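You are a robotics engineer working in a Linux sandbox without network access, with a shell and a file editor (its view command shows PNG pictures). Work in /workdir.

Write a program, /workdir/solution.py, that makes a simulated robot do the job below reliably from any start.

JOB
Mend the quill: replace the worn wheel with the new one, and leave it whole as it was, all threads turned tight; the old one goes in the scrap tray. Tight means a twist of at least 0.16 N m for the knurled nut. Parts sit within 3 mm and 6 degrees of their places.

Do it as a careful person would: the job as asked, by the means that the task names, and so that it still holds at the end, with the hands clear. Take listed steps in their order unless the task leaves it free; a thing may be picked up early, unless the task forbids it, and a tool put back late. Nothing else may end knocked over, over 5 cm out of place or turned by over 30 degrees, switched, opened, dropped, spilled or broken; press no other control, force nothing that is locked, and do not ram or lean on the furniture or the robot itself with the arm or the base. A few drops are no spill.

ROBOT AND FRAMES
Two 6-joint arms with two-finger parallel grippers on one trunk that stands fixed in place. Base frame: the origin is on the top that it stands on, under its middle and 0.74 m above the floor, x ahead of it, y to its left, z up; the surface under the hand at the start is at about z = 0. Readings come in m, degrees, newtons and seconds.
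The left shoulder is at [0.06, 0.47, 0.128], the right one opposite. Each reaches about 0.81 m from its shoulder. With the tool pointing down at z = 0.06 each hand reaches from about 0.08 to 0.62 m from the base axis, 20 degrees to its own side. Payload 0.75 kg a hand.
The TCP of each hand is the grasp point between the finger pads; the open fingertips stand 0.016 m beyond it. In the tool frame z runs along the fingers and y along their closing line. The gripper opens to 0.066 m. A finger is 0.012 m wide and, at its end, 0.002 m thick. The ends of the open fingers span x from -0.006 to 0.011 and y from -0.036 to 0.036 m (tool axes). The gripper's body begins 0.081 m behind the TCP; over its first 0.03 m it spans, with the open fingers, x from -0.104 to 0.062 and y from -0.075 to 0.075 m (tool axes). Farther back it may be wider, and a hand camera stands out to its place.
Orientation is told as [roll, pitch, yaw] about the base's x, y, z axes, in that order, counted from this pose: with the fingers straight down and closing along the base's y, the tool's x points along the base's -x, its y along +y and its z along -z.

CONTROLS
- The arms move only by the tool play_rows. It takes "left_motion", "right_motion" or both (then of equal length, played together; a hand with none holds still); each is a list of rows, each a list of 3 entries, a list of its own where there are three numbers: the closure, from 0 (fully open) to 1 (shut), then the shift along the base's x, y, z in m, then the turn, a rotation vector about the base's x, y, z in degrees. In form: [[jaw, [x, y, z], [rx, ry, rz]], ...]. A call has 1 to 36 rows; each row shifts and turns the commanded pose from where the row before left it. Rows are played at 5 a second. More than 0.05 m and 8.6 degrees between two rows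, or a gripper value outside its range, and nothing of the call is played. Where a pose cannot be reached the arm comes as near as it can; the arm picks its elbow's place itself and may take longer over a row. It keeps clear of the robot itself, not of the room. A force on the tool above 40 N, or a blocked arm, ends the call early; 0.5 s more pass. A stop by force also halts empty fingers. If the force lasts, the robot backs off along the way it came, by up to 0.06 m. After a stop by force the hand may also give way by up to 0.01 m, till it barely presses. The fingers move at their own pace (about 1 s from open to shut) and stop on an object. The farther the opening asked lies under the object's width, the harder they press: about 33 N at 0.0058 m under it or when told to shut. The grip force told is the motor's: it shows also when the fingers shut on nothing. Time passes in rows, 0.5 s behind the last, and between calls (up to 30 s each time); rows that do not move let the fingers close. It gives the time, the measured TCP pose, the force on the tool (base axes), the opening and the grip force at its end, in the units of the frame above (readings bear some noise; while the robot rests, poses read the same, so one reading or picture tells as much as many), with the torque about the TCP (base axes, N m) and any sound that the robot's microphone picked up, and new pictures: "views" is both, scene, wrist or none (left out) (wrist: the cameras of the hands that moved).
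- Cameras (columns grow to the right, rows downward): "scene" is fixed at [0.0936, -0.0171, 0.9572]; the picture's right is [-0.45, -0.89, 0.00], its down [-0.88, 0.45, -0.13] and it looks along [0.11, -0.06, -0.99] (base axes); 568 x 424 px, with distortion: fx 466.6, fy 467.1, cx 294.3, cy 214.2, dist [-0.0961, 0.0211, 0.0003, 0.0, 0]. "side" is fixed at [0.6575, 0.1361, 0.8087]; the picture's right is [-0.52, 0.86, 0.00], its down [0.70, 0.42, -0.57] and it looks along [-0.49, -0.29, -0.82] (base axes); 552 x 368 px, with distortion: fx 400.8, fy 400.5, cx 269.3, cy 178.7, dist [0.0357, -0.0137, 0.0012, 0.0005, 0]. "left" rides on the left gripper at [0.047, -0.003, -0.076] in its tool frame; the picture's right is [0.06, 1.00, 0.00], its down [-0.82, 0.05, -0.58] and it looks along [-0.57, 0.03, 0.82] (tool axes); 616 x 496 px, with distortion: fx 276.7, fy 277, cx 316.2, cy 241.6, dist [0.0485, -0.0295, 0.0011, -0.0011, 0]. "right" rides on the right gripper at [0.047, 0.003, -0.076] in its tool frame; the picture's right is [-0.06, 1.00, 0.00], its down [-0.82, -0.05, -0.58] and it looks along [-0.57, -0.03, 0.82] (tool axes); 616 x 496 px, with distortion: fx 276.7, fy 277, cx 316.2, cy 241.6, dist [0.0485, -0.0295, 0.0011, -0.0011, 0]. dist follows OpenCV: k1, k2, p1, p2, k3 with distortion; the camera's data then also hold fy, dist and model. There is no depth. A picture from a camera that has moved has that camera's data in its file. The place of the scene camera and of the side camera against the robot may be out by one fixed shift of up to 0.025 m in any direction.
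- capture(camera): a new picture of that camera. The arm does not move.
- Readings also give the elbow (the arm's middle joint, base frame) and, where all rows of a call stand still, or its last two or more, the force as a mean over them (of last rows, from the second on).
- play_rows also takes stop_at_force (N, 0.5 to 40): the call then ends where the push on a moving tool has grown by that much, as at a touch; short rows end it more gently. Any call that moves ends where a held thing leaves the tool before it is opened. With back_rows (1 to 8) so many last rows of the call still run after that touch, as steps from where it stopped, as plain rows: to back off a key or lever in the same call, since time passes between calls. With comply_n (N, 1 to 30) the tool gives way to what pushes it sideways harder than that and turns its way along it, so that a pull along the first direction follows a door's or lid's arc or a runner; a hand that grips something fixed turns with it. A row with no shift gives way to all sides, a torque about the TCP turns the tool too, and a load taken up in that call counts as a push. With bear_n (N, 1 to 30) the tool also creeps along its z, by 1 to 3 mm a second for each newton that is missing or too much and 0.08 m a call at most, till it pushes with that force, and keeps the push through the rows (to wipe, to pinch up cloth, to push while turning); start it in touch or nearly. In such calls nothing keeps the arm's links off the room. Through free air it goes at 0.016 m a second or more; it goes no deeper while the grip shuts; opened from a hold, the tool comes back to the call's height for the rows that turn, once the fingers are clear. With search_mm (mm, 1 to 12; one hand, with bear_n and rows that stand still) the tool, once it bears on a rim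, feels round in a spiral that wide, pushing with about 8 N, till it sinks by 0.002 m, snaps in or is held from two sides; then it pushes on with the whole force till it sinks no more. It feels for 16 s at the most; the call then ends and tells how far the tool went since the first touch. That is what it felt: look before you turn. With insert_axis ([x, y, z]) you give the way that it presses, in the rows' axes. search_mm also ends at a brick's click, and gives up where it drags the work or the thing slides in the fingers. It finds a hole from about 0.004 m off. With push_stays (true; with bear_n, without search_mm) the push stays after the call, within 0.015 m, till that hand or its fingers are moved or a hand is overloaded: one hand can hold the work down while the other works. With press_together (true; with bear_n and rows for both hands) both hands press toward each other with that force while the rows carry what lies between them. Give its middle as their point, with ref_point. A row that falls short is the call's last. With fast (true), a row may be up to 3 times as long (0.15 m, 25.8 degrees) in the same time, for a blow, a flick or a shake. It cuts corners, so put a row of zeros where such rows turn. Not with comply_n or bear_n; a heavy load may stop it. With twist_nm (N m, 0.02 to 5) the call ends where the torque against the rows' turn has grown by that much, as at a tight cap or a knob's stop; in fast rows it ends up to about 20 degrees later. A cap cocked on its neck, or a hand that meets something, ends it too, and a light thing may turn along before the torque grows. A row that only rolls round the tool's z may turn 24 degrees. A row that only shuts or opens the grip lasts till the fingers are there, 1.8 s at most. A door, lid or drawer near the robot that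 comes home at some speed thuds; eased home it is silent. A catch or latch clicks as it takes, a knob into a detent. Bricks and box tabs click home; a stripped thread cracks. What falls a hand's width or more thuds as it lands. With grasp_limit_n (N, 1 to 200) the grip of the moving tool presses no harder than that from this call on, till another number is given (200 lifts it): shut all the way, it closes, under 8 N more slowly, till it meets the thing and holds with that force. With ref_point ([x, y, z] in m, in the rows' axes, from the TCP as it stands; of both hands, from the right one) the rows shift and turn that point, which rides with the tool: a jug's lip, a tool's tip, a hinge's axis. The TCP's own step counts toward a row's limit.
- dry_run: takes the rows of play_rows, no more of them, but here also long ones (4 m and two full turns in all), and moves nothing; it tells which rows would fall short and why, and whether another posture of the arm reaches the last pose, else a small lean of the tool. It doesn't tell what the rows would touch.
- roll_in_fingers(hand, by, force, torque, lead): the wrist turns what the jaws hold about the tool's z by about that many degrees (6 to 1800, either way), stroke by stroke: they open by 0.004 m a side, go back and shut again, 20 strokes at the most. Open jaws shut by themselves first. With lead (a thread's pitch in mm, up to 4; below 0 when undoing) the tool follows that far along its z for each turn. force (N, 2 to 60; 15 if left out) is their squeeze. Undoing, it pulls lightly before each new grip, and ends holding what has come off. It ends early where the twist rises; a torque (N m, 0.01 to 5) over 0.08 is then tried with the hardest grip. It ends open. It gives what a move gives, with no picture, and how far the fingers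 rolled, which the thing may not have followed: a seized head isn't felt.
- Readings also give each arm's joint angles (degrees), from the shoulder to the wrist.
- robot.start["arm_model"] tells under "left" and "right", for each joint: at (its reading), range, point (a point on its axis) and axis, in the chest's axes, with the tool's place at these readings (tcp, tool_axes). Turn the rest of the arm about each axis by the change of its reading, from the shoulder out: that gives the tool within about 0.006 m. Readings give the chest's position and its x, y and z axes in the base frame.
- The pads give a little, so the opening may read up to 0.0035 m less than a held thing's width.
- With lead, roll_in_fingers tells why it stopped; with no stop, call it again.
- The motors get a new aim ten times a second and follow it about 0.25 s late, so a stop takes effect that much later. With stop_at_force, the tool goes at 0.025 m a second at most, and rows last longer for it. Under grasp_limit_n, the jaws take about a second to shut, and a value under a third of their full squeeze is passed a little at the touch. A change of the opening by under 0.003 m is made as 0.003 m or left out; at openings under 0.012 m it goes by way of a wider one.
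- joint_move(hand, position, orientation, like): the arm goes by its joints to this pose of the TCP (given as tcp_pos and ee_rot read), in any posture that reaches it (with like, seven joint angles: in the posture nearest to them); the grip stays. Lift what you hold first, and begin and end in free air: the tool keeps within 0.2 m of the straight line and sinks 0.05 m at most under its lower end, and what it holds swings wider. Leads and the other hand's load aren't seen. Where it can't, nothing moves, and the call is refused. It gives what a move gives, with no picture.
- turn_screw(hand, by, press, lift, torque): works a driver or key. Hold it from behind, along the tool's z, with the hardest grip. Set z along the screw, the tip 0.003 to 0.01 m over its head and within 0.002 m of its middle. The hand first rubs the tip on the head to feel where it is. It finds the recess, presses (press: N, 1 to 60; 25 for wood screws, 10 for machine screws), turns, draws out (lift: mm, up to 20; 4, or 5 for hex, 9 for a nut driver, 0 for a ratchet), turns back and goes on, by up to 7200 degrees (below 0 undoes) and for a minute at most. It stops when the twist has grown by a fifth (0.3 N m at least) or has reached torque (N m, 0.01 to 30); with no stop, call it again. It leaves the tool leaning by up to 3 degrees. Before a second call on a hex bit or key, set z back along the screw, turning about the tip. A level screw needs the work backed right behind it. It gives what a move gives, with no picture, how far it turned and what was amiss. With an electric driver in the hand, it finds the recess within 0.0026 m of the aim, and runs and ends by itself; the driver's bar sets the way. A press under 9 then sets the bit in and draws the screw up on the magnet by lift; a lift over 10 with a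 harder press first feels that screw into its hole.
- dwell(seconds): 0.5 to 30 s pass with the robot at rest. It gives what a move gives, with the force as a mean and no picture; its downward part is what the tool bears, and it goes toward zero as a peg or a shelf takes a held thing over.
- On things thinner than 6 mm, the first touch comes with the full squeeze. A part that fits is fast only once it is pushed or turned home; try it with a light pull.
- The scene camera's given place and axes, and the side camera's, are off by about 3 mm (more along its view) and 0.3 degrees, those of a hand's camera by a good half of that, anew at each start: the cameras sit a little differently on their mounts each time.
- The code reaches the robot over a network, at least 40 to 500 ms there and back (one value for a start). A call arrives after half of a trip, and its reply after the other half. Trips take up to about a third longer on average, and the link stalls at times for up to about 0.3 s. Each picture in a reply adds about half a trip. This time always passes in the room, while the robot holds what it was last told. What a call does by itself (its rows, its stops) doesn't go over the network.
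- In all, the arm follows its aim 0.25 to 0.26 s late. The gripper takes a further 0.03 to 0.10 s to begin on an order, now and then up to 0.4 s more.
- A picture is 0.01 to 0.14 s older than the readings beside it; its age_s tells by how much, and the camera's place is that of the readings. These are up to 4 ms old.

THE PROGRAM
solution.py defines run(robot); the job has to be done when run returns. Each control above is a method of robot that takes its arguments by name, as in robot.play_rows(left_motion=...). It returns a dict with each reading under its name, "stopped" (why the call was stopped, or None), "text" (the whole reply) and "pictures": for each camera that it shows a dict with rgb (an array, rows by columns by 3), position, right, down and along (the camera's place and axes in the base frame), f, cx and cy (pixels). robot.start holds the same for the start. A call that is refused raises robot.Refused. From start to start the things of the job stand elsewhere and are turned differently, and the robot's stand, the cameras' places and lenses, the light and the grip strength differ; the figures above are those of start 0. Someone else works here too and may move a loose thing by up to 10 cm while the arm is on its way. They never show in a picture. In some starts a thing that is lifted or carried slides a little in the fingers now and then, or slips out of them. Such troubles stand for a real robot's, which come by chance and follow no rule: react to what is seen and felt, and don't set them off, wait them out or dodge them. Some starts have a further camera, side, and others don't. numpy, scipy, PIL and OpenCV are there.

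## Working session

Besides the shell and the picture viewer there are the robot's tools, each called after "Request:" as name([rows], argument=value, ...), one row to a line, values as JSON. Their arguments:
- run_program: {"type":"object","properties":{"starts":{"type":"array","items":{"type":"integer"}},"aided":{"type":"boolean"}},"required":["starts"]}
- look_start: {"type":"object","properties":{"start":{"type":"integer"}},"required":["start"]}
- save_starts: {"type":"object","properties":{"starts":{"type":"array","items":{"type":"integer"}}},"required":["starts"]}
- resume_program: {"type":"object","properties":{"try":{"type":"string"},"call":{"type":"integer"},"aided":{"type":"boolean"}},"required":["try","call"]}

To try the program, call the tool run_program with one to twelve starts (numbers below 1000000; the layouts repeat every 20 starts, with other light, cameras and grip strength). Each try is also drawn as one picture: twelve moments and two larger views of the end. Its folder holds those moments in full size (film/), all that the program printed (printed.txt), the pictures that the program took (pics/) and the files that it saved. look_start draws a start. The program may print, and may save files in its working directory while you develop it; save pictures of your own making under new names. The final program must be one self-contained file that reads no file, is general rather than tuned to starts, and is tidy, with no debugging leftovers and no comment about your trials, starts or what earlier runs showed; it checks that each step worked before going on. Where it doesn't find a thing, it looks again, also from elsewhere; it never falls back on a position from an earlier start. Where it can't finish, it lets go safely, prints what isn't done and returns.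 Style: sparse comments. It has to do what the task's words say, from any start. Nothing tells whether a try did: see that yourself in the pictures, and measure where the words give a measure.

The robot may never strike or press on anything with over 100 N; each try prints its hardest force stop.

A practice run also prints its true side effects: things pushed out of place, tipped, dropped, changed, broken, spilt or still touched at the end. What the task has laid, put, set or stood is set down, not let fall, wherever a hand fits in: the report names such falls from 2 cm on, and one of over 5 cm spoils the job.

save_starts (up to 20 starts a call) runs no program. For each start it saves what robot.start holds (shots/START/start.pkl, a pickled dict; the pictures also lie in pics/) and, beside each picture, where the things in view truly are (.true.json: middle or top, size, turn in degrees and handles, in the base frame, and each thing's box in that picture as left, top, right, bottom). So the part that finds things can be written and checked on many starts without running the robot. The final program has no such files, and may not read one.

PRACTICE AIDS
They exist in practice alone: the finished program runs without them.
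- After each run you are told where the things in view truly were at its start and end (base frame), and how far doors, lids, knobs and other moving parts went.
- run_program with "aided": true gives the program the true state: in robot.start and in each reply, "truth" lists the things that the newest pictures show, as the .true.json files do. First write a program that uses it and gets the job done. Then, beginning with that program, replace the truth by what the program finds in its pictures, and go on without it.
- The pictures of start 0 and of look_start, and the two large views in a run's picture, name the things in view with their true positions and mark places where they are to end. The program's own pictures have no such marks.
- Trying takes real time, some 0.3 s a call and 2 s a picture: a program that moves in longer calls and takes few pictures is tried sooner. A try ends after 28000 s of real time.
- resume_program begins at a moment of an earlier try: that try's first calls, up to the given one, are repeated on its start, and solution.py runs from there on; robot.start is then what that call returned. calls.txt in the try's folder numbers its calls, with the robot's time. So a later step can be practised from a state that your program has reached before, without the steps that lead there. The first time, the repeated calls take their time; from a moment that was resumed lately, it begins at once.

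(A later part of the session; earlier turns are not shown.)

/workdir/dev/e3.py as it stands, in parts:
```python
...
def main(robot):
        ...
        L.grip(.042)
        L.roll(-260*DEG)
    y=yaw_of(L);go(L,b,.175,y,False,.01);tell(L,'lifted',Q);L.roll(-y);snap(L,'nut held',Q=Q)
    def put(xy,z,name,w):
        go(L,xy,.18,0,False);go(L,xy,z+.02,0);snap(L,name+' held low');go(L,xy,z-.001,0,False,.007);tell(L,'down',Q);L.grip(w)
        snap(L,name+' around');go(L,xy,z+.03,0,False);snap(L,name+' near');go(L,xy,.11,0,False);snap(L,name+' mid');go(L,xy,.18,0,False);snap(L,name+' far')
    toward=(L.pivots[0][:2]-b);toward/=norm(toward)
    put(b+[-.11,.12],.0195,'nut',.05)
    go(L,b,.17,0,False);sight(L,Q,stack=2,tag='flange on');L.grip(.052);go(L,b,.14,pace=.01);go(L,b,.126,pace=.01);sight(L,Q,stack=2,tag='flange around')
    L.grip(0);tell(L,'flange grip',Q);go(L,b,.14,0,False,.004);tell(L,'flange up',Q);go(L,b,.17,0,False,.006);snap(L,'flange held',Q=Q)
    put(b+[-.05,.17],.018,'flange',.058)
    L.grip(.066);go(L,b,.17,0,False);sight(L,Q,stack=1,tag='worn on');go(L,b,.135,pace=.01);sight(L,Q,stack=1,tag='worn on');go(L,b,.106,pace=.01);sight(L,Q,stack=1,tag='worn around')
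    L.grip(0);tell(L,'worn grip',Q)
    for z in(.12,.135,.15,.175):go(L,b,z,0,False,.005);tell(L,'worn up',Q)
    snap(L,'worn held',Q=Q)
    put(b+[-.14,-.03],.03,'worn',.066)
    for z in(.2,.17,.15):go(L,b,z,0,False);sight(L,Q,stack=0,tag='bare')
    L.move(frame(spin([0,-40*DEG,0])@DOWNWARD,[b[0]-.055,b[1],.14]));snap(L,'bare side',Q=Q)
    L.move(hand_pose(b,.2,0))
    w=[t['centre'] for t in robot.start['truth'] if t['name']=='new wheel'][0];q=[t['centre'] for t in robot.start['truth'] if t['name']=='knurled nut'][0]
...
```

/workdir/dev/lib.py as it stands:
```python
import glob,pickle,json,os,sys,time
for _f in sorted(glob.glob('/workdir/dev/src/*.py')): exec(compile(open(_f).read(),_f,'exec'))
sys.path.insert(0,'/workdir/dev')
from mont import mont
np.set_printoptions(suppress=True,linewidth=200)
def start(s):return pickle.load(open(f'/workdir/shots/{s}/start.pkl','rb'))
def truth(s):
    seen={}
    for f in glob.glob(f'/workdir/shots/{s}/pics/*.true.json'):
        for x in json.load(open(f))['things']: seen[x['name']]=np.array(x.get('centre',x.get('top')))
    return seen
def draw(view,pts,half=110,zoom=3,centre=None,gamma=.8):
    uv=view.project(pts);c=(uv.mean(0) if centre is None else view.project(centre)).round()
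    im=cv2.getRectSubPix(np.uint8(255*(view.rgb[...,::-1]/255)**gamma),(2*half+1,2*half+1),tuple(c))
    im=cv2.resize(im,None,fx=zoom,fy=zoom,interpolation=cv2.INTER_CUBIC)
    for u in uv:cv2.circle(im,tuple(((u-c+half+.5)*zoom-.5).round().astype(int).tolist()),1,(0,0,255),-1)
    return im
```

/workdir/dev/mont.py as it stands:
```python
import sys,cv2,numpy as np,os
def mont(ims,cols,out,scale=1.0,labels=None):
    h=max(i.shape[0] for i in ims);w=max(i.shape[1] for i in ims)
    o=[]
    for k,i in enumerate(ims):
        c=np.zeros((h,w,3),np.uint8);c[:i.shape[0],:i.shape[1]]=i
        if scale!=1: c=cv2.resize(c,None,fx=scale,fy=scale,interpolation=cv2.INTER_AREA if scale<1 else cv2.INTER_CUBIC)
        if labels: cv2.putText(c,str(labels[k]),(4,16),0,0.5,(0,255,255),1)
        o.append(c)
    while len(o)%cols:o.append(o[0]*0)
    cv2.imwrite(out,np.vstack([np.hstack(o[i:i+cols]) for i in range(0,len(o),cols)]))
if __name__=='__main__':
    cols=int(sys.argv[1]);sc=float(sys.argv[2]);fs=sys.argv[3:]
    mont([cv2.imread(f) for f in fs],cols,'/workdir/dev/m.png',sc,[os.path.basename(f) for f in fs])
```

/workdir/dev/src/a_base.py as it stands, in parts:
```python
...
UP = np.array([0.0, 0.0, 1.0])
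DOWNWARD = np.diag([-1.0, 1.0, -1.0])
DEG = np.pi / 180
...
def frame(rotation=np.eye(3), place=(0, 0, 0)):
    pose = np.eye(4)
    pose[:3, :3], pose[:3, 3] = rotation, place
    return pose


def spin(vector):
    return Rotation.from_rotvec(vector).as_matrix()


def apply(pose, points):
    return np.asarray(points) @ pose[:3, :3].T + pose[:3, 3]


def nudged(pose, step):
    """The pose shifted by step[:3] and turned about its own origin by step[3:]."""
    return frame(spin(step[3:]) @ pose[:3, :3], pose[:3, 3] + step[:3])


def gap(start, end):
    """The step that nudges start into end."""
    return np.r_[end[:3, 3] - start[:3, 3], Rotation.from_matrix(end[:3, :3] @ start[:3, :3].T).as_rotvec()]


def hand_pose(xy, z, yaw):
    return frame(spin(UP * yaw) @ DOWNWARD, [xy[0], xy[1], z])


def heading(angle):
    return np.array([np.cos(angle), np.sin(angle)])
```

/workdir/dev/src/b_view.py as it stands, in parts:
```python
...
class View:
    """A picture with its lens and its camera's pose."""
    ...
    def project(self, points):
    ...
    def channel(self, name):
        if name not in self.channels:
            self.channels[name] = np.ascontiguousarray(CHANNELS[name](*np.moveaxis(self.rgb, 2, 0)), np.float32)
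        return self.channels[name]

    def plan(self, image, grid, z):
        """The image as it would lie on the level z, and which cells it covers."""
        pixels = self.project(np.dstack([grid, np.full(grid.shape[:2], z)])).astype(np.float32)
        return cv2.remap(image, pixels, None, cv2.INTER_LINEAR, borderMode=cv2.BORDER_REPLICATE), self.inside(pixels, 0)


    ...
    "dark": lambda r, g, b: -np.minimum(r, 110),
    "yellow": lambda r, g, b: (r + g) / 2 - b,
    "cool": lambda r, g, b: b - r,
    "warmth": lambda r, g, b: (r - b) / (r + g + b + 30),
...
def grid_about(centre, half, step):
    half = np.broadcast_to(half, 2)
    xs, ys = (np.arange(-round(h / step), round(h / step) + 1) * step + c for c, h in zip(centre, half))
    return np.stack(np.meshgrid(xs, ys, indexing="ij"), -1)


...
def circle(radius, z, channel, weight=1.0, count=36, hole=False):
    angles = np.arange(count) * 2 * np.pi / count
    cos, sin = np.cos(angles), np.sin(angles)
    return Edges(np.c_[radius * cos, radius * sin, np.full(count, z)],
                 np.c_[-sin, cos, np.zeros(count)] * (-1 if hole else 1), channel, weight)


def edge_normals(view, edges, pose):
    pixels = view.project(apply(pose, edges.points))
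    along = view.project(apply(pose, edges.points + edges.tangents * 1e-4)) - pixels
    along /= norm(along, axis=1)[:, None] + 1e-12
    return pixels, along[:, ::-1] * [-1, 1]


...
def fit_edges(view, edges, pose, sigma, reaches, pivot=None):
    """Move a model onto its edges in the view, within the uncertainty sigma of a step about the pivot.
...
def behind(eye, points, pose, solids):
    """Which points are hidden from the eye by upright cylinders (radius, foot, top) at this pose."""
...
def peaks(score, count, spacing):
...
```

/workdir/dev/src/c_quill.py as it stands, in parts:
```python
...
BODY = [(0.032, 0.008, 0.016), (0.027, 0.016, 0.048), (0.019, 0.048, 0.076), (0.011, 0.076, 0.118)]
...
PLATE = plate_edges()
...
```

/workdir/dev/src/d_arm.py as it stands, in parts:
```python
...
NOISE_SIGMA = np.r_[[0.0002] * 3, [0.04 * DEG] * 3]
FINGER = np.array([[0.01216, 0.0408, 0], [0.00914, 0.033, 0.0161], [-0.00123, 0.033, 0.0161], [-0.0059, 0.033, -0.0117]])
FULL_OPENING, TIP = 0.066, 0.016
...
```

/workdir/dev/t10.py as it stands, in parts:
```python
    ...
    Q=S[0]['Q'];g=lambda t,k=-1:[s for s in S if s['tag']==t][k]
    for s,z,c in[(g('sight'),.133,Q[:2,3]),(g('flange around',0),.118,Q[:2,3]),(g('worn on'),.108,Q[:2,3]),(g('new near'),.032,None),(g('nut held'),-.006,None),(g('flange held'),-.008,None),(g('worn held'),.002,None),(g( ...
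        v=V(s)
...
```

View /workdir/dev/m.png

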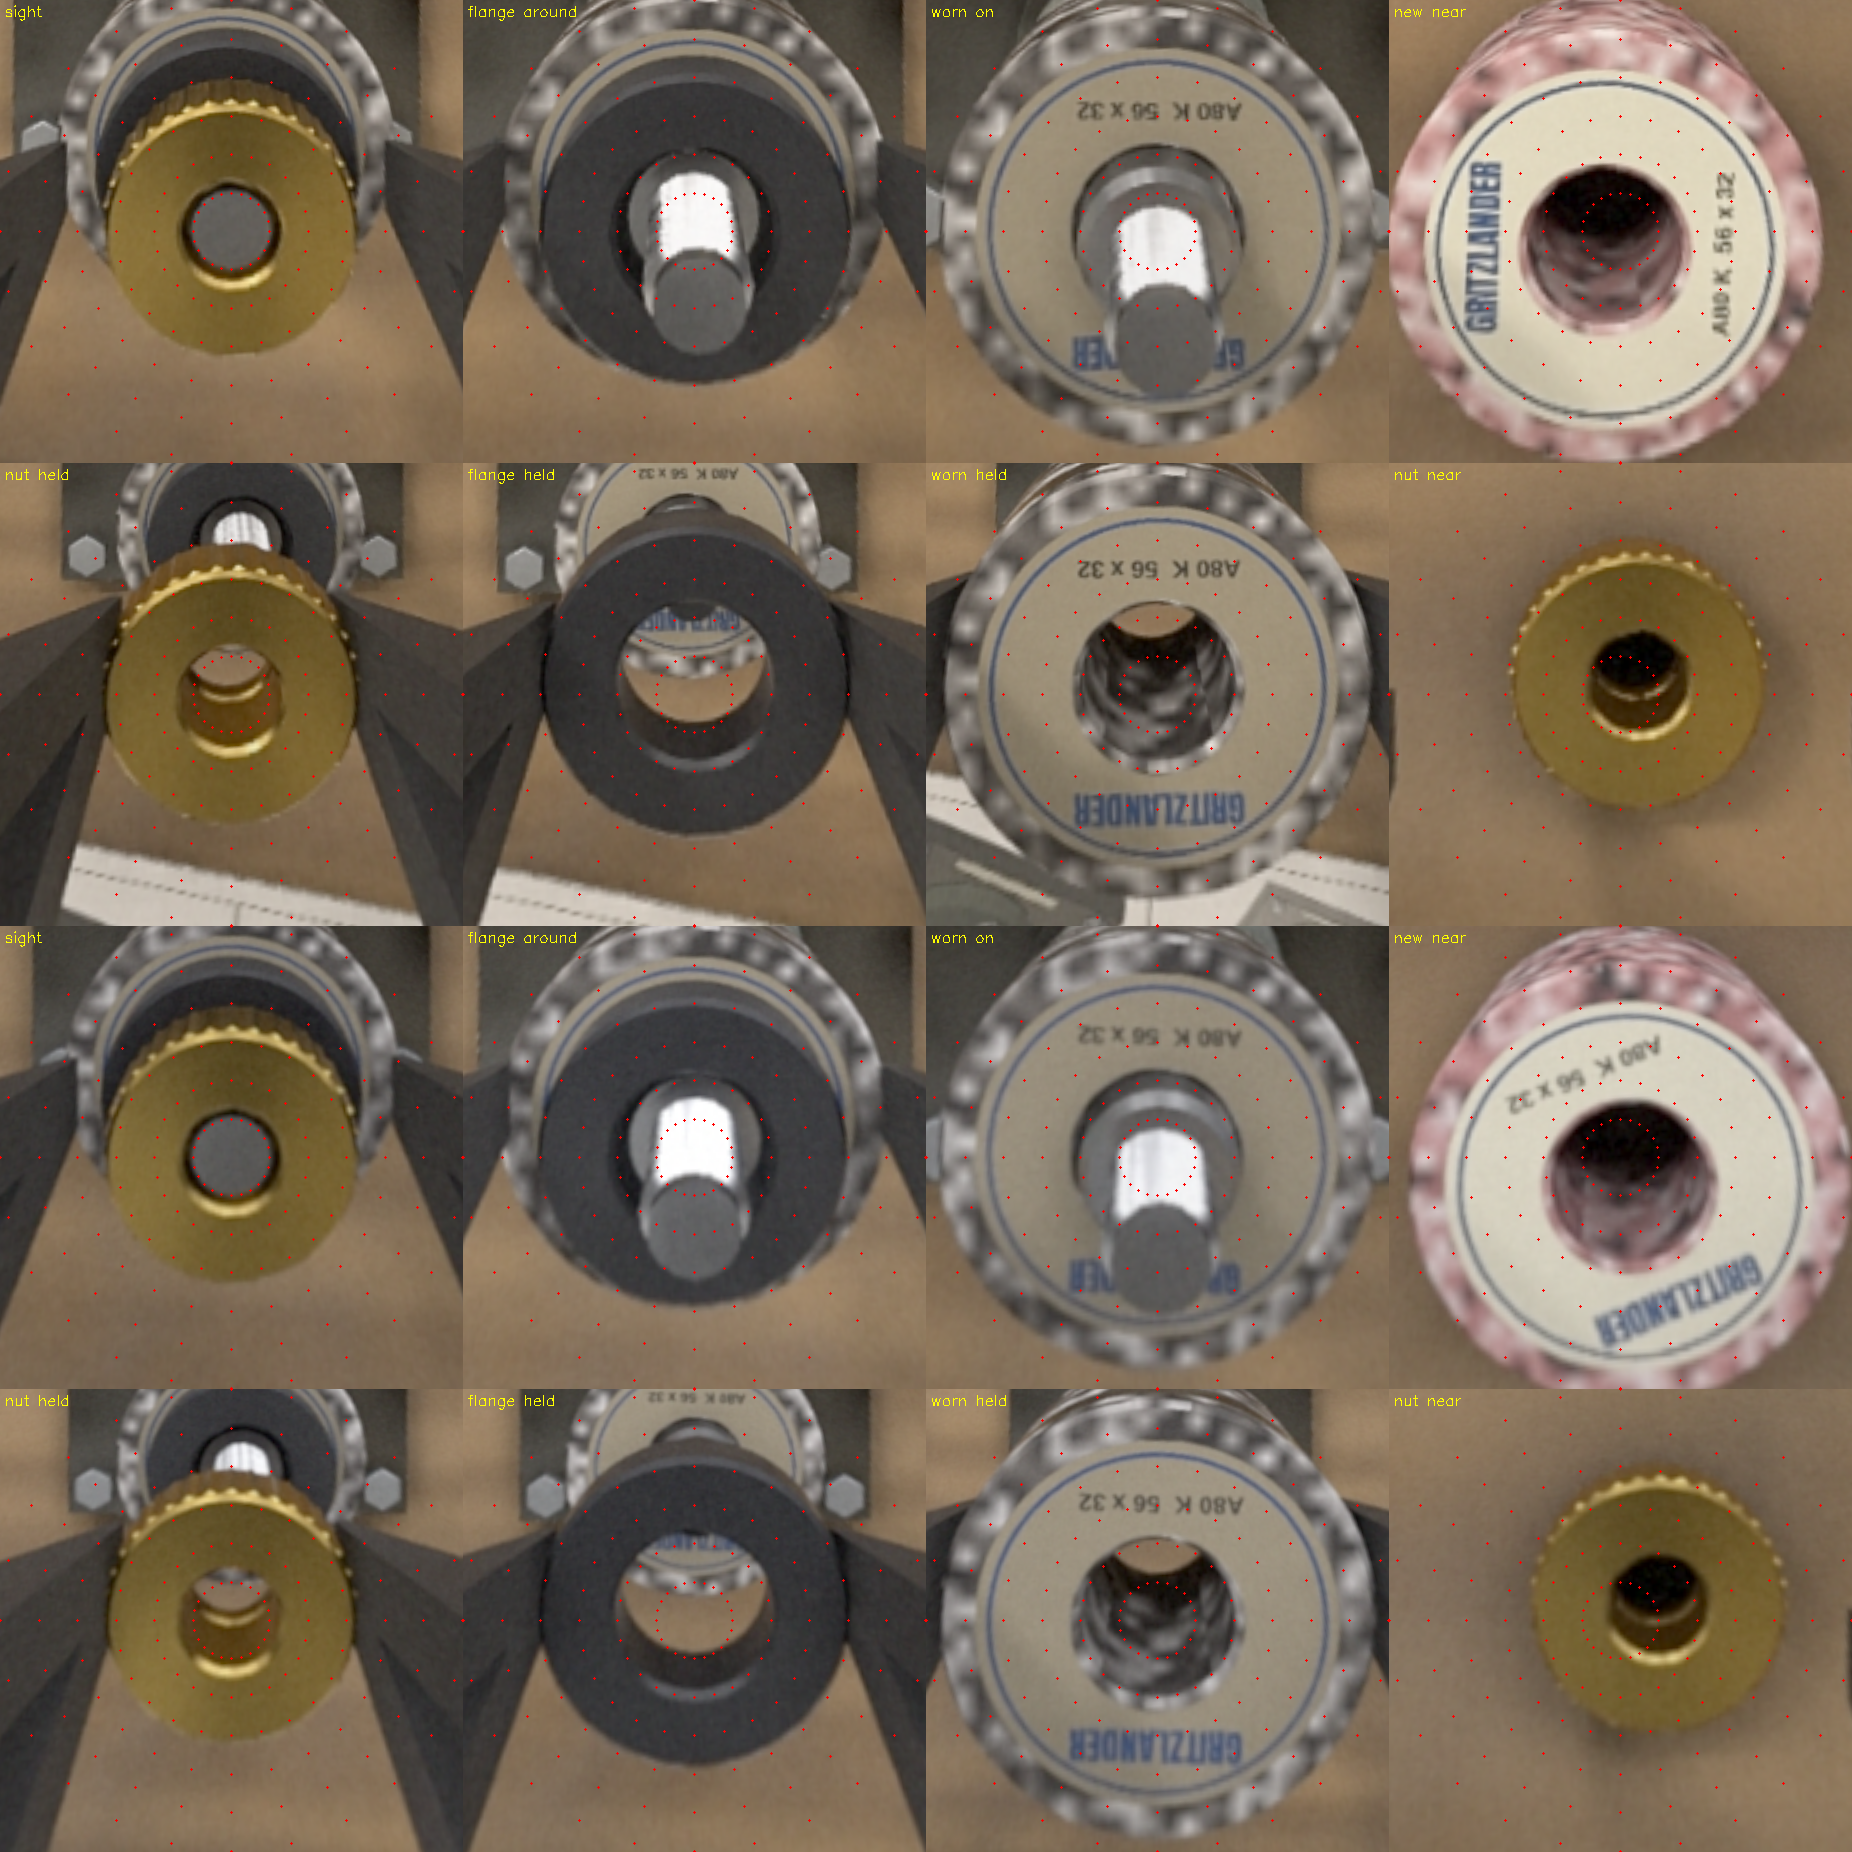

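```bash
cd /workdir/dev && cat > t11.py <<'E'
from lib import *
def V(s):
    v=View(s['pic'])
    if 'cam' in s:v.pose=s['cam']
    return v
def feat(rgb):
    l=np.log(rgb+12);r,g,b=np.moveaxis(l,-1,0);return np.stack([(r+g+b)/3,b-(r+g)/2,r-g],-1)
for st in(4,6,7):
    S=pickle.load(open(f'../runs/007_start{st}/shots.pkl','rb'))
    g=lambda t,k=-1:[s for s in S if s['tag']==t][k]
    for name,z,zones in[('new',.032,[(0,.009),(.013,.021),(.0245,.0275)]),('worn',.032,[(0,.009),(.013,.021),(.0245,.0275)]),('flange',.01,[(0,.008),(.012,.019)]),('nut',.015,[(0,.005),(.008,.014)])]:
        c=g(name+(' near' if name=='new' else ' around'))['pose'][:2,3]
        for t in(' mid',' far'):
            v=V(g(name+t));G=grid_about(c,.06,.001);im,_=v.plan(v.rgb,G,z);F=feat(im);r=norm(G-c,axis=2)
            tab=np.median(F[(r>zones[-1][1]+.01)&(r<zones[-1][1]+.02)],0)
            print(st,name,t,tab.round(2),*[(F[(r>=a)&(r<b)].mean(0)-tab).round(2) for a,b in zones])
for s in range(20):
    T={}
    for f in glob.glob(f'/workdir/shots/{s}/pics/*.true.json'):
        for x in json.load(open(f))['things']:
            if 'centre' in x:T[x['name']]=x
    N={'centre':[np.nan]*3,'yaw':0}
    q,w,t=[np.array(T.get(k,N)['centre'][:2]) for k in('worn wheel','new wheel','scrap tray')];l=T.get('leaflet',N)
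    n=heading((l['yaw']+90)*DEG)
    L=np.array([.06,.47]);R=L*[1,-1]
    if s>9:print(s,q,w,t,'q-L %.3f q-R %.3f w-L %.3f w-R %.3f t-L %.3f t-R %.3f'%tuple(norm(a-b) for a in(q,w,t) for b in(L,R)),'w-q %.3f t-q %.3f'%(norm(w-q),norm(t-q)),'leaf-w %.3f'%((np.array(l['centre'][:2])-w)@n-.0965))
E
python t11.py
```

```text
4 new  mid [ 4.52 -0.45  0.25] [-1.15  0.27  0.01] [ 0.73  0.31 -0.21] [ 0.43  0.24 -0.01]
4 new  far [ 4.52 -0.44  0.24] [-1.33  0.21  0.07] [ 0.74  0.29 -0.2 ] [ 0.46  0.24 -0.01]
4 worn  mid [ 4.49 -0.45  0.24] [-1.32  0.37 -0.19] [ 0.32  0.23 -0.16] [ 0.21  0.34 -0.17]
4 worn  far [ 4.54 -0.44  0.24] [-1.36  0.34 -0.17] [ 0.32  0.23 -0.15] [ 0.19  0.32 -0.16]
4 flange  mid [ 4.7  -0.5   0.26] [-0.73  0.21 -0.09] [-0.73  0.32 -0.15]
4 flange  far [ 4.64 -0.5   0.26] [-0.75  0.19 -0.08] [-0.74  0.33 -0.15]
4 nut  mid [ 4.58 -0.46  0.24] [-1.8   0.24 -0.12] [-0.44 -0.45 -0.  ]
4 nut  far [ 4.63 -0.45  0.24] [-1.94  0.27 -0.11] [-0.43 -0.48  0.02]
6 new  mid [ 4.53 -0.38  0.21] [-1.1   0.22  0.03] [ 0.77  0.27 -0.18] [ 0.53  0.25 -0.02]
6 new  far [ 4.44 -0.37  0.21] [-1.15  0.19  0.06] [ 0.79  0.27 -0.19] [ 0.56  0.25 -0.01]
6 worn  mid [ 4.48 -0.38  0.21] [-1.16  0.34 -0.17] [ 0.32  0.23 -0.15] [ 0.17  0.31 -0.16]
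6 worn  far [ 4.52 -0.37  0.21] [-1.2   0.31 -0.15] [ 0.33  0.23 -0.15] [ 0.15  0.28 -0.14]
6 flange  mid [ 4.58 -0.42  0.22] [-0.78  0.16 -0.07] [-0.71  0.33 -0.16]
6 flange  far [ 4.58 -0.42  0.22] [-0.75  0.17 -0.07] [-0.71  0.31 -0.14]
6 nut  mid [ 4.55 -0.39  0.21] [-1.57 -0.08 -0.01] [-0.44 -0.44  0.01]
6 nut  far [ 4.57 -0.38  0.21] [-1.47 -0.06 -0.04] [-0.45 -0.46  0.02]
7 new  mid [ 4.4  -0.46  0.22] [-1.17  0.28 -0.01] [ 0.75  0.29 -0.19] [ 0.51  0.26 -0.01]
7 new  far [ 4.49 -0.45  0.22] [-1.28  0.21  0.05] [ 0.75  0.29 -0.19] [0.5  0.24 0.01]
7 worn  mid [ 4.42 -0.45  0.21] [-1.04  0.35 -0.17] [ 0.31  0.23 -0.15] [ 0.12  0.27 -0.14]
7 worn  far [ 4.39 -0.45  0.21] [-1.04  0.34 -0.15] [ 0.31  0.23 -0.15] [ 0.07  0.25 -0.12]
7 flange  mid [ 4.54 -0.5   0.22] [-0.8   0.09 -0.03] [-0.74  0.45 -0.22]
7 flange  far [ 4.49 -0.49  0.22] [-0.78  0.09 -0.04] [-0.74  0.43 -0.21]
7 nut  mid [ 4.4  -0.46  0.21] [-1.49  0.12 -0.05] [-0.41 -0.45  0.  ]
7 nut  far [ 4.48 -0.46  0.21] [-1.6   0.12 -0.04] [-0.41 -0.48  0.02]
10 [0.265 0.1  ] [0.248 0.239] [nan nan] q-L 0.423 q-R 0.606 w-L 0.298 w-R 0.734 t-L nan t-R nan w-q 0.140 t-q nan leaf-w 0.159
11 [0.215 0.1  ] [0.256 0.315] [nan nan] q-L 0.401 q-R 0.591 w-L 0.250 w-R 0.809 t-L nan t-R nan w-q 0.219 t-q nan leaf-w nan
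12 [0.315 0.05 ] [0.299 0.181] [ 0.232 -0.16 ] q-L 0.491 q-R 0.579 w-L 0.375 w-R 0.693 t-L 0.653 t-R 0.355 w-q 0.132 t-q 0.226 leaf-w 0.151
13 [0.265 0.05 ] [0.246 0.337] [ 0.208 -0.172] q-L 0.467 q-R 0.559 w-L 0.229 w-R 0.828 t-L 0.659 t-R 0.333 w-q 0.288 t-q 0.229 leaf-w 0.268
14 [0.265 0.1  ] [0.297 0.291] [ 0.401 -0.159] q-L 0.423 q-R 0.606 w-L 0.297 w-R 0.797 t-L 0.715 t-R 0.462 w-q 0.194 t-q 0.293 leaf-w 0.142
15 [0.315 0.05 ] [0.301 0.252] [ 0.264 -0.22 ] q-L 0.491 q-R 0.579 w-L 0.325 w-R 0.761 t-L 0.720 t-R 0.323 w-q 0.202 t-q 0.275 leaf-w 0.221
16 [0.265 0.1  ] [0.197 0.289] [nan nan] q-L 0.423 q-R 0.606 w-L 0.227 w-R 0.771 t-L nan t-R nan w-q 0.201 t-q nan leaf-w 0.234
17 [0.315 0.1  ] [0.407 0.365] [ 0.256 -0.169] q-L 0.449 q-R 0.624 w-L 0.363 w-R 0.904 t-L 0.668 t-R 0.359 w-q 0.281 t-q 0.275 leaf-w 0.034
18 [0.265 0.1  ] [0.367 0.088] [ 0.16  -0.055] q-L 0.423 q-R 0.606 w-L 0.490 w-R 0.637 t-L 0.534 t-R 0.427 w-q 0.103 t-q 0.187 leaf-w 0.060
19 [0.315 0.   ] [0.432 0.016] [ 0.273 -0.288] q-L 0.535 q-R 0.535 w-L 0.587 w-R 0.612 t-L 0.787 t-R 0.280 w-q 0.118 t-q 0.291 leaf-w 0.071
```

```bash
cd /workdir/dev && python - <<'E'
import re
p='src/a_base.py';s=open(p).read()
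s=s.replace('''def hand_pose(xy, z, yaw):
    return frame(spin(UP * yaw) @ DOWNWARD, [xy[0], xy[1], z])
''','''def hand_pose(xy, z, yaw, lean=0.0):
    """Fingers down, or leaning out toward the heading yaw, in which the hand camera looks."""
    return frame(spin(UP * yaw) @ spin([0, -lean, 0]) @ DOWNWARD, [xy[0], xy[1], z])
''')
s+='''

def bearing(vector):
    return np.arctan2(vector[1], vector[0])
'''
open(p,'w').write(s)
p='src/b_view.py';s=open(p).read()
s=s.replace('''    "yellow": lambda r, g, b: (r + g) / 2 - b,
''','''    "gold": lambda r, g, b: np.maximum((r + g) / 2 - 1.8 * b, -40),
''')
s=s.replace('''    def plan(self, image, grid, z):''','''    def tints(self):
        """Lightness, blueness and redness on a log scale, so that light and colour cast only shift them."""
        r, g, b = np.moveaxis(np.log(self.rgb + 12), 2, 0)
        return np.dstack([(r + g + b) / 3, b - (r + g) / 2, r - g])

    def plan(self, image, grid, z):''')
open(p,'w').write(s)
p='src/d_arm.py';s=open(p).read()
s=s.replace("[[0.01216, 0.0408, 0], [0.00914, 0.033, 0.0161], [-0.00123, 0.033, 0.0161], [-0.0059, 0.033, -0.0117]]","[[0.0132, 0.0408, 0], [0.0102, 0.033, 0.0161], [-0.0002, 0.033, 0.0161], [-0.0049, 0.033, -0.0117]]")
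open(p,'w').write(s)
E
git init -q /workdir/dev 2>/dev/null; mv src/d_arm.py src/e_arm.py
cat > src/d_parts.py <<'E'


# ---------------------------------------------------------------- the loose parts

class Part:
    """A round part. Its pose is at the middle of its top, with z along its axis.

    zones are rings (inner, outer, tints against the table's); walls are cylinders (radius, top, foot, is a hole)
    whose outline shows in the channel; bite is how far below its top the fingertips take it.
    """

    def __init__(self, name, radius, height, seat, bite, zones, channel, walls, marks=None):
        self.name, self.radius, self.height, self.seat, self.bite = name, radius, height, seat, bite
        self.zones, self.channel, self.walls, self.marks = zones, channel, walls, marks
        self.place = None

    def edges(self, eye):
        """What shows of the part from a point in its own frame."""
        found = [] if self.marks is None else [self.marks]
        for radius, top, foot, hole in self.walls:
            for z, facing in ((top, hole), (foot, not hole)):
                if z is not None:
                    rim = circle(radius, z, self.channel, count=48, hole=hole)
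                    keep = (rim.points[:, :2] @ eye[:2] > radius ** 2) == facing
                    if hole:
                        other = foot if z == top else top
                        if other is not None:
                            through = eye + (rim.points - eye) * (other - eye[2]) / (z - eye[2])
                            keep &= norm(through[:, :2], axis=1) < radius - 0.0005
                    found.append(rim[keep])
        return sum(found[1:], found[0])

    def spot(self, view, centre, half, floor=0.0, count=1):
        """The likeliest places of the part by its colours as (score, xy), best first."""
        step, rim = 0.001, self.radius + 0.014
        cells = grid_about((0, 0), rim, step)
        grid = grid_about(centre, np.add(half, rim), step)
        tints, shown = view.plan(view.tints(), grid, floor + self.height)
        radii = norm(cells, axis=2)
        used, drawn = (radii > self.radius + 0.004) & (radii < rim), np.zeros((*radii.shape, 3))
        for inner, outer, tint in self.zones:
            ring = (radii >= inner) & (radii < outer)
            drawn[ring], used = tint, used | ring
        mask, agreement, spread = np.float32(used), 0, 0
        for k, gain in enumerate((1, 2, 4)):
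            image = np.float32((tints[..., k] - tints[..., k].mean()) * gain)
            template = np.float32((drawn[..., k] - drawn[used, k].mean()) * used * gain)
            total, squares = (cv2.matchTemplate(layer, mask, cv2.TM_CCORR) for layer in (image, image * image))
            agreement = agreement + 2 * cv2.matchTemplate(image, template, cv2.TM_CCORR)
            spread = spread + squares - total ** 2 / mask.sum() + (template ** 2).sum()
        score = agreement / spread * (cv2.matchTemplate(np.float32(shown), mask, cv2.TM_CCORR) > 0.8 * mask.sum())
        edge = len(cells) // 2
        return [(score[i, j], grid[i + edge, j + edge]) for i, j in peaks(score, count, 20)]

    def fit(self, view, pose, sigma, steps=()):
        """The part's exact pose near a guess, or near the best of these steps from it, and the share of edges found."""
        edges = self.edges(apply(inv(pose), view.pose[:3, 3]))
        if len(steps):
            poses = np.array([nudged(pose, step) for step in steps])
            pixels = view.project(edges.points @ poses[:, :3, :3].transpose(0, 2, 1) + poses[:, None, :3, 3])
            normals = edge_normals(view, edges, pose)[1]
            image = cv2.GaussianBlur(view.channel(self.channel), (0, 0), 1)
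            before, after = (map_coordinates(image, (pixels + side * normals).T[::-1], order=1, mode="nearest")
                             for side in (-1, 1))
            pose = poses[np.clip(before - after, -20, 20).sum(0).argmax()]
            edges = self.edges(apply(inv(pose), view.pose[:3, 3]))
        return fit_edges(view, edges, pose, sigma, [2.5, 2, 1.5])[:2]


BLOTTER = circle(0.0216, 0, "light") + circle(0.0224, 0, "light", hole=True) + circle(0.011, 0, "light", 0.5, 24, True)
NEW = Part("new wheel", 0.028, 0.032, 0.076, 0.018,
           [(0, 0.009, (-1.2, 0.24, 0)), (0.012, 0.021, (0.75, 0.29, -0.19)), (0.024, 0.028, (0.5, 0.25, 0))],
           "light", [], BLOTTER)
WORN = Part("worn wheel", 0.028, 0.032, 0.076, 0.018,
            [(0, 0.009, (-1.2, 0.34, -0.16)), (0.012, 0.021, (0.32, 0.23, -0.15)), (0.024, 0.028, (0.15, 0.3, -0.15))],
            "light", [], BLOTTER)
FLANGE = Part("flange", 0.02, 0.01, 0.108, 0.008,
              [(0, 0.008, (-0.6, 0.12, -0.05)), (0.012, 0.019, (-0.74, 0.36, -0.17))],
              "dark", [(0.02, -0.0005, -0.0095, False), (0.0103, -0.0005, -0.0095, True)])
NUT = Part("nut", 0.016, 0.015, 0.118, 0.01,
           [(0, 0.005, (-1.3, 0.1, -0.05)), (0.008, 0.015, (-0.43, -0.45, 0))],
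           "gold", [(0.016, -0.0005, -0.0105, False), (0.0064, 0, None, True)])
E
cat > t12.py <<'E'
from lib import *
def V(s):
    v=View(s['pic'])
    if 'cam' in s:v.pose=s['cam']
    return v
def draw2(v,P,part,z=3,half=None):
    e=part.edges(apply(inv(P),v.pose[:3,3]));pts=apply(P,e.points);uv=v.project(pts);half=int(np.ptp(uv,axis=0).max()*.65)
    return cv2.resize(draw(v,pts,half,max(2,320//(2*half))+1),(320,320),interpolation=cv2.INTER_AREA)
ims=[];lab=[]
for st in(4,6,7):
    S=pickle.load(open(f'../runs/007_start{st}/shots.pkl','rb'));Q=S[0]['Q']
    g=lambda t,k=-1:[s for s in S if s['tag']==t][k]
    for name,part in[('new',NEW),('worn',WORN),('flange',FLANGE),('nut',NUT)]:
        c=g(name+' near')['pose'][:2,3]
        print(st,name,'scene',[(round(float(a),2),((b-c)*1e3).round()) for a,b in part.spot(V(g('scene')),(.3,.05),(.22,.4),count=2)])
        for t in(' near',' mid',' far'):
            v=V(g(name+t));t0=time.time();f=part.spot(v,c,.12,count=2)
            P,sh=part.fit(v,frame(place=[*f[0][1],part.height]),np.r_[.002,.002,.002,0,0,0],[np.r_[x,y,z,0,0,0]*.001 for x in(-2,-1,0,1,2) for y in(-2,-1,0,1,2) for z in(-2,0,2)])
            print('  ',t,'%.2f %.2f'%(f[0][0],f[1][0]),((f[0][1]-c)*1e3).round(),((P[:3,3]-[*c,part.height])*1e3).round(2),'%.2f'%sh,'%.2fs'%(time.time()-t0))
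            if t==' near':ims.append(draw2(v,P,part));lab.append(name+t)
        if name!='new':
          for t in(' held',' held low'):
            s=g(name+t);v=V(s);T=s['pose'];t0=time.time()
            P0=frame(T[:3,:3]@DOWNWARD,apply(T,[0,0,TIP-part.bite]))
            P,sh=part.fit(v,P0,np.r_[.002,.0005,.002,.5*DEG,3*DEG,0],[np.r_[x*.001,0,z*.001,0,a*DEG,0] for x in np.arange(-8,8.1,.5) for z in np.arange(-8,8.1,1) for a in(-10,-5,0,5,10)])
            print('  ',t,(gap(P0,P)/np.r_[[.001]*3,[DEG]*3]).round(2),'%.2f'%sh,'%.2fs'%(time.time()-t0))
            if t==' held':ims.append(draw2(v,P,part));lab.append(name+t)
mont(ims,7,'m.png',.85,lab)
E
python t12.py
```

```text
4 new scene [(0.88, array([ 3., -3.])), (0.82, array([-191., -268.]))]
    near 0.85 0.19 [ 1. -2.] [ 3.14 -2.   -1.55] 0.92 0.02s
    mid 0.90 0.21 [ 2. -2.] [ 3.4  -1.77 -3.09] 0.93 0.02s
    far 0.91 0.17 [ 2. -1.] [ 3.23 -0.95 -5.09] 0.96 0.02s
4 worn scene [(0.9, array([-2.,  3.])), (0.68, array([191., 266.]))]
    near 0.81 0.29 [-2.  2.] [0.21 2.59 0.18] 0.89 0.02s
    mid 0.88 0.31 [-2.  2.] [ 0.1   2.29 -1.63] 0.91 0.02s
    far 0.89 0.31 [-2.  2.] [-0.38  2.28 -4.06] 0.89 0.02s
    held [-0.17  0.14 -1.21  0.03 -0.15  0.  ] 0.87 0.06s
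    held low [-0.16  0.15 -1.23  0.05 -0.19  0.  ] 0.89 0.06s
4 flange scene [(0.96, array([-0.,  7.])), (0.5, array([  2., 238.]))]
    near 0.89 0.48 [-1.  8.] [-1.88  9.5   2.12] 0.81 0.02s
    mid 0.95 0.47 [-1. 10.] [-1.48  9.83  1.61] 0.79 0.02s
    far 0.95 0.41 [ 0. 11.] [-0.58 10.46  0.8 ] 0.80 0.02s
    held [-1.74  0.09  0.64 -0.01 -0.27 -0.  ] 0.91 0.06s
    held low [-1.78  0.07  0.86  0.19  0.28  0.  ] 0.92 0.06s
4 nut scene [(0.88, array([-1.,  1.])), (0.48, array([ 286., -329.]))]
    near 0.87 0.20 [-2.  2.] [-2.67  2.21  3.6 ] 0.86 0.02s
    mid 0.91 0.21 [-2.  3.] [-1.97  2.25  4.26] 0.91 0.02s
    far 0.91 0.18 [-2.  3.] [-1.09  2.93  3.45] 0.80 0.02s
    held [-0.94  0.09  2.37 -0.01  0.05 -0.  ] 0.69 0.06s
    held low [-1.42  0.    3.53  0.18  0.28  0.  ] 0.79 0.05s
6 new scene [(0.82, array([-179., -293.])), (0.77, array([0., 4.]))]
    near 0.86 0.17 [3. 1.] [3.52 1.24 0.53] 0.94 0.02s
    mid 0.91 0.17 [2. 1.] [ 3.22  1.07 -0.93] 0.95 0.02s
    far 0.92 0.17 [1. 1.] [ 3.    0.87 -3.64] 0.98 0.02s
6 worn scene [(0.9, array([-4.,  2.])), (0.56, array([175., 298.]))]
    near 0.82 0.31 [-2.  2.] [ 0.48  2.28 -1.1 ] 0.87 0.02s
    mid 0.89 0.30 [-3.  2.] [-0.17  1.95 -2.94] 0.87 0.02s
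    far 0.90 0.34 [-3.  2.] [-0.57  1.76 -6.74] 0.86 0.02s
    held [ 0.55  0.02 -0.29  0.11 -0.34 -0.  ] 0.88 0.06s
    held low [ 0.55  0.02 -0.3   0.12 -0.33 -0.  ] 0.89 0.06s
6 flange scene [(0.96, array([-5., -4.])), (0.43, array([  6., 167.]))]
    near 0.92 0.50 [-2. -4.] [-2.19 -5.75  2.44] 0.75 0.02s
    mid 0.95 0.48 [-1. -6.] [-2.6  -5.84  2.01] 0.80 0.02s
    far 0.95 0.45 [-2. -5.] [-2.91 -5.75  1.14] 0.83 0.02s
    held [-1.32 -0.    0.93  0.18  0.02  0.  ] 0.85 0.06s
    held low [-1.39  0.01  1.13  0.08  0.4  -0.  ] 0.92 0.06s
6 nut scene [(0.88, array([-7.,  7.])), (0.47, array([ -35., -145.]))]
    near 0.86 0.17 [-3.  4.] [-2.77  4.87  3.21] 0.87 0.02s
    mid 0.92 0.18 [-3.  5.] [-3.29  5.02  4.19] 0.84 0.02s
    far 0.93 0.15 [-4.  5.] [-2.51  5.52 -0.87] 0.76 0.02s
    held [-1.13  0.01  1.66  0.08  1.23 -0.  ] 0.75 0.05s
    held low [-1.13 -0.03  2.07  0.1  -0.21  0.  ] 0.86 0.05s
7 new scene [(0.92, array([5., 1.])), (0.77, array([-140., -282.]))]
    near 0.84 0.21 [2. 1.] [ 3.55  0.64 -0.76] 0.90 0.02s
    mid 0.90 0.17 [2. 1.] [ 3.41  0.85 -2.07] 0.95 0.02s
    far 0.92 0.17 [1. 1.] [ 2.89  0.89 -4.25] 0.98 0.02s
7 worn scene [(0.82, array([ 0., -1.])), (0.71, array([144., 281.]))]
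    near 0.79 0.30 [-4.  0.] [-1.56 -0.52 -0.3 ] 0.89 0.02s
    mid 0.89 0.32 [-4. -1.] [-2.14 -0.9  -2.17] 0.87 0.02s
    far 0.89 0.32 [-4. -1.] [-2.48 -1.23 -4.67] 0.89 0.02s
    held [-1.11  0.25 -1.61 -0.02 -0.07 -0.  ] 0.86 0.06s
    held low [-1.13  0.26 -1.59  0.02 -0.05  0.  ] 0.88 0.06s
7 flange scene [(0.94, array([2., 1.])), (0.41, array([-121.,  218.]))]
    near 0.95 0.48 [-1.  1.] [-1.82  0.41  1.53] 0.76 0.02s
    mid 0.95 0.45 [-1.  1.] [-1.72  0.57  1.71] 0.80 0.02s
    far 0.95 0.41 [-1.  1.] [-1.57  0.61  0.78] 0.82 0.02s
    held [-1.39  0.16  1.38 -0.07  0.09  0.  ] 0.88 0.06s
    held low [-1.4   0.16  1.51 -0.01  0.42  0.  ] 0.99 0.05s
7 nut scene [(0.82, array([0., 2.])), (0.45, array([ -39., -148.]))]
    near 0.88 0.22 [-3.  2.] [-3.76  2.31  3.19] 0.83 0.02s
    mid 0.91 0.16 [-4.  2.] [-3.82  2.33  4.22] 0.94 0.02s
    far 0.92 0.19 [-4.  3.] [-2.66  3.07 -0.59] 0.78 0.02s
    held [-0.71  0.18  0.71  0.07  1.54 -0.  ] 0.73 0.05s
    held low [-0.95  0.14  1.44  0.15  0.75 -0.  ] 0.87 0.05s
```

View /workdir/dev/m.png

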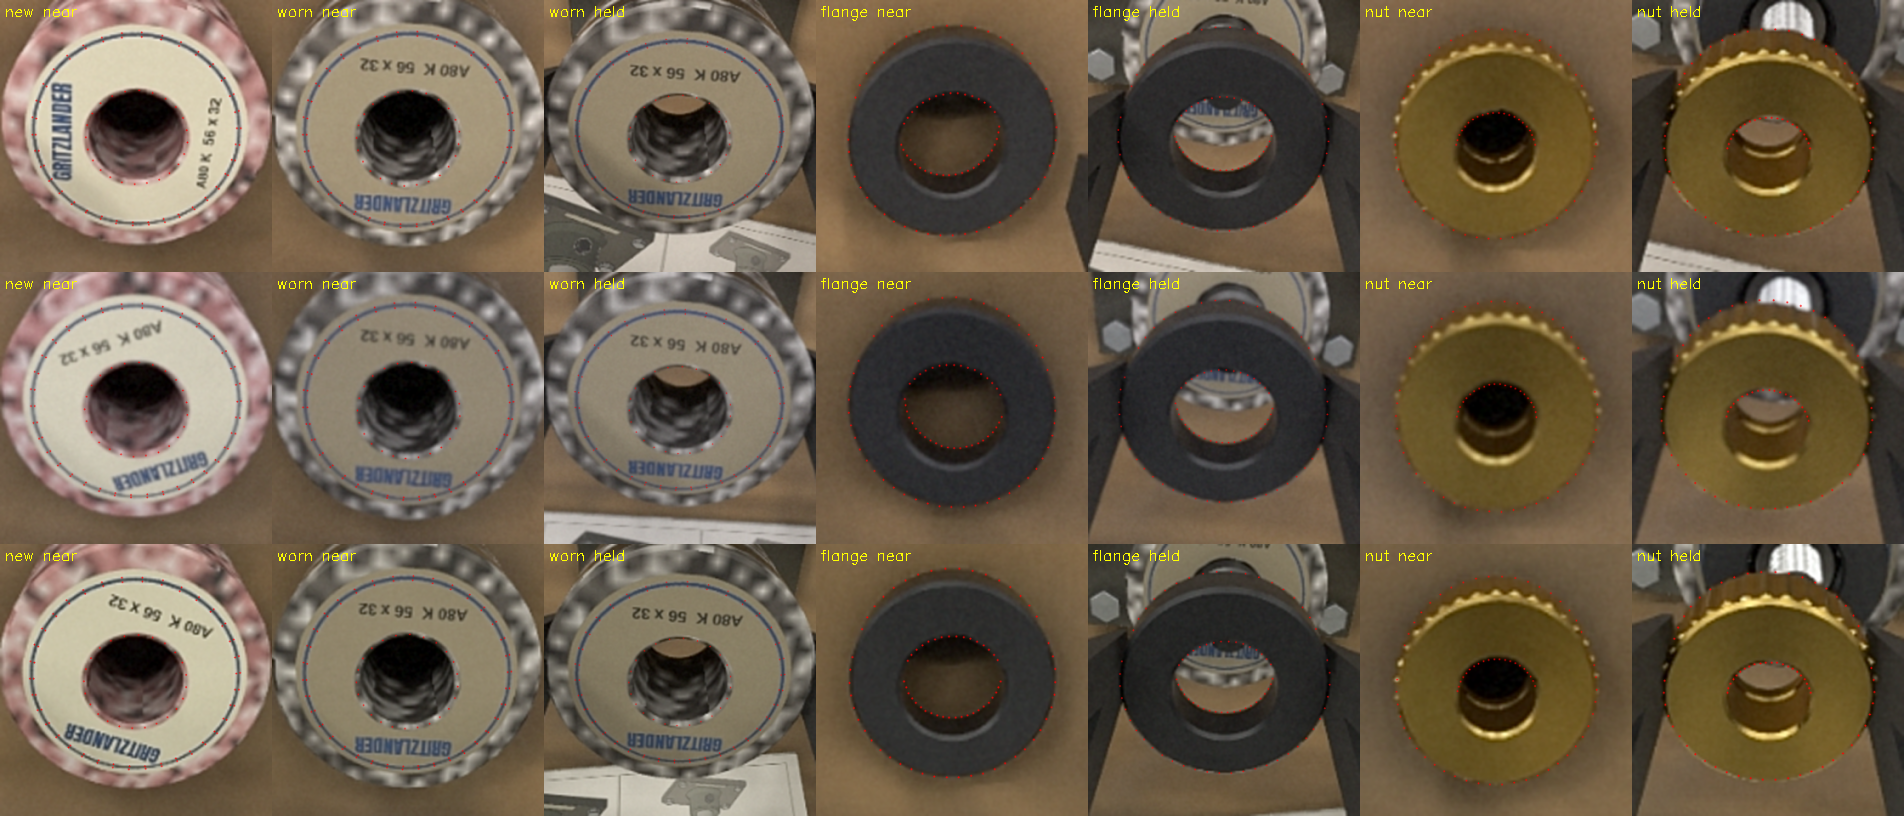

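```bash
cd /workdir/dev && cat > t13.py <<'E'
from lib import *
def V(s):
    v=View(s['pic']);v.pose=s['cam'];return v
for name,part,tags in[('nut',NUT,('sight','yaw')),('flange',FLANGE,('flange on','flange around')),('worn',WORN,('worn on','worn around'))]:
  for st in(4,6,7):
    S=pickle.load(open(f'../runs/007_start{st}/shots.pkl','rb'));Q=S[0]['Q']
    for s in S:
        if s['tag'] in tags and .09<s['pose'][2,3]<.18:
            v=V(s)
            # refit camera from the plate alone
            e=PLATE;e=e[~behind(v.pose[:3,3],apply(Q,e.points),Q,BODY+[(.029,.076,.108),(.021,.108,.118),(.017,.118,.131)])]
            P0=frame(place=[*Q[:2,3],part.seat+part.height])
            e=part.edges(apply(inv(P0),v.pose[:3,3]));e=e[norm(e.points[:,:2],axis=1)>.012]
            P,sh,_=fit_edges(v,e,P0,np.r_[.004,.004,.004,0,0,0],[3,2,2,1.5])
            eye=v.pose[:3,3];d=P[:3,3]-eye;k=((Q[:2,3]-eye[:2])@d[:2])/(d[:2]@d[:2])
            print(name,st,s['tag'],'z %.3f'%s['pose'][2,3],((P[:3,3]-P0[:3,3])*1e3).round(2),'%.2f'%sh,'scale on axis %.3f'%k,'z then %.1f'%((eye+k*d)[2]*1e3),'scale at z %.3f'%((P0[2,3]-eye[2])/d[2]))
E
python t13.py
```

```text
nut 4 sight z 0.168 [-0.09  0.19  0.79] 0.69 scale on axis 1.002 z then 133.6 scale at z 1.007
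nut 4 yaw z 0.169 [0.21 0.29 2.39] 0.75 scale on axis 1.007 z then 134.7 scale at z 1.022
nut 4 yaw z 0.167 [-0.07 -0.28  0.56] 0.73 scale on axis 0.994 z then 134.2 scale at z 1.005
nut 4 yaw z 0.166 [-0.02  0.49  0.31] 0.69 scale on axis 0.990 z then 134.4 scale at z 1.003
nut 4 yaw z 0.166 [0.19 0.07 0.55] 0.69 scale on axis 0.995 z then 134.0 scale at z 1.005
nut 4 sight z 0.140 [-0.45  0.06  1.28] 0.79 scale on axis 1.010 z then 133.5 scale at z 1.015
nut 6 sight z 0.167 [-0.3  -0.08  1.39] 0.77 scale on axis 1.007 z then 133.7 scale at z 1.013
nut 6 yaw z 0.168 [0.45 0.38 2.72] 0.67 scale on axis 1.012 z then 134.5 scale at z 1.026
nut 6 yaw z 0.167 [-0.04 -0.05  0.83] 0.71 scale on axis 0.999 z then 133.9 scale at z 1.008
nut 6 yaw z 0.166 [-0.18 -0.16  1.29] 0.75 scale on axis 1.004 z then 133.8 scale at z 1.012
nut 6 yaw z 0.166 [-0.01 -0.18  0.6 ] 0.71 scale on axis 1.000 z then 133.6 scale at z 1.006
nut 6 sight z 0.139 [-0.56  0.04  1.45] 0.77 scale on axis 1.013 z then 133.4 scale at z 1.018
nut 7 sight z 0.169 [-0.27  0.12  1.09] 0.71 scale on axis 1.006 z then 133.4 scale at z 1.010
nut 7 yaw z 0.168 [0.06 0.09 1.99] 0.71 scale on axis 1.002 z then 134.8 scale at z 1.018
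nut 7 yaw z 0.167 [ 0.02 -0.55  0.16] 0.73 scale on axis 0.989 z then 134.4 scale at z 1.001
nut 7 yaw z 0.167 [-0.01  0.41  0.44] 0.73 scale on axis 0.992 z then 134.3 scale at z 1.004
nut 7 yaw z 0.165 [-0.11  0.33  0.89] 0.62 scale on axis 1.002 z then 133.7 scale at z 1.008
nut 7 sight z 0.139 [-1.06  0.11  2.17] 0.75 scale on axis 1.022 z then 133.4 scale at z 1.027
flange 4 flange on z 0.166 [-0.65 -0.01  1.65] 0.88 scale on axis 1.014 z then 118.0 scale at z 1.013
flange 4 flange around z 0.127 [-0.51  0.09  0.96] 0.83 scale on axis 1.011 z then 118.0 scale at z 1.011
flange 6 flange on z 0.165 [-0.75  0.07  1.18] 0.88 scale on axis 1.017 z then 117.1 scale at z 1.010
flange 6 flange around z 0.126 [-0.62 -0.22  0.57] 0.85 scale on axis 1.014 z then 117.4 scale at z 1.007
flange 7 flange on z 0.166 [-1.05 -0.14  1.49] 0.92 scale on axis 1.023 z then 116.7 scale at z 1.012
flange 7 flange around z 0.126 [-1.01 -0.08  1.32] 0.88 scale on axis 1.021 z then 117.5 scale at z 1.016
worn 4 worn on z 0.168 [ 0.18  0.19 -1.08] 0.96 scale on axis 0.996 z then 107.5 scale at z 0.992
worn 4 worn on z 0.135 [ 0.12  0.1  -0.48] 0.96 scale on axis 0.997 z then 107.8 scale at z 0.995
worn 4 worn around z 0.107 [ 0.42  0.23 -0.36] 0.89 scale on axis 0.991 z then 108.3 scale at z 0.995
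worn 6 worn on z 0.163 [ 0.33 -0.25 -1.59] 0.93 scale on axis 0.993 z then 107.3 scale at z 0.988
worn 6 worn on z 0.136 [ 0.16 -0.12 -1.07] 0.94 scale on axis 0.996 z then 107.3 scale at z 0.990
worn 6 worn around z 0.106 [ 0.49 -0.64 -0.51] 0.86 scale on axis 0.989 z then 108.3 scale at z 0.993
worn 7 worn on z 0.163 [ 0.24 -0.17 -0.73] 0.96 scale on axis 0.996 z then 107.9 scale at z 0.994
worn 7 worn on z 0.135 [ 0.19 -0.21 -0.88] 0.96 scale on axis 0.996 z then 107.5 scale at z 0.992
worn 7 worn around z 0.107 [ 0.3  -0.1  -0.44] 0.89 scale on axis 0.994 z then 108.0 scale at z 0.994
```

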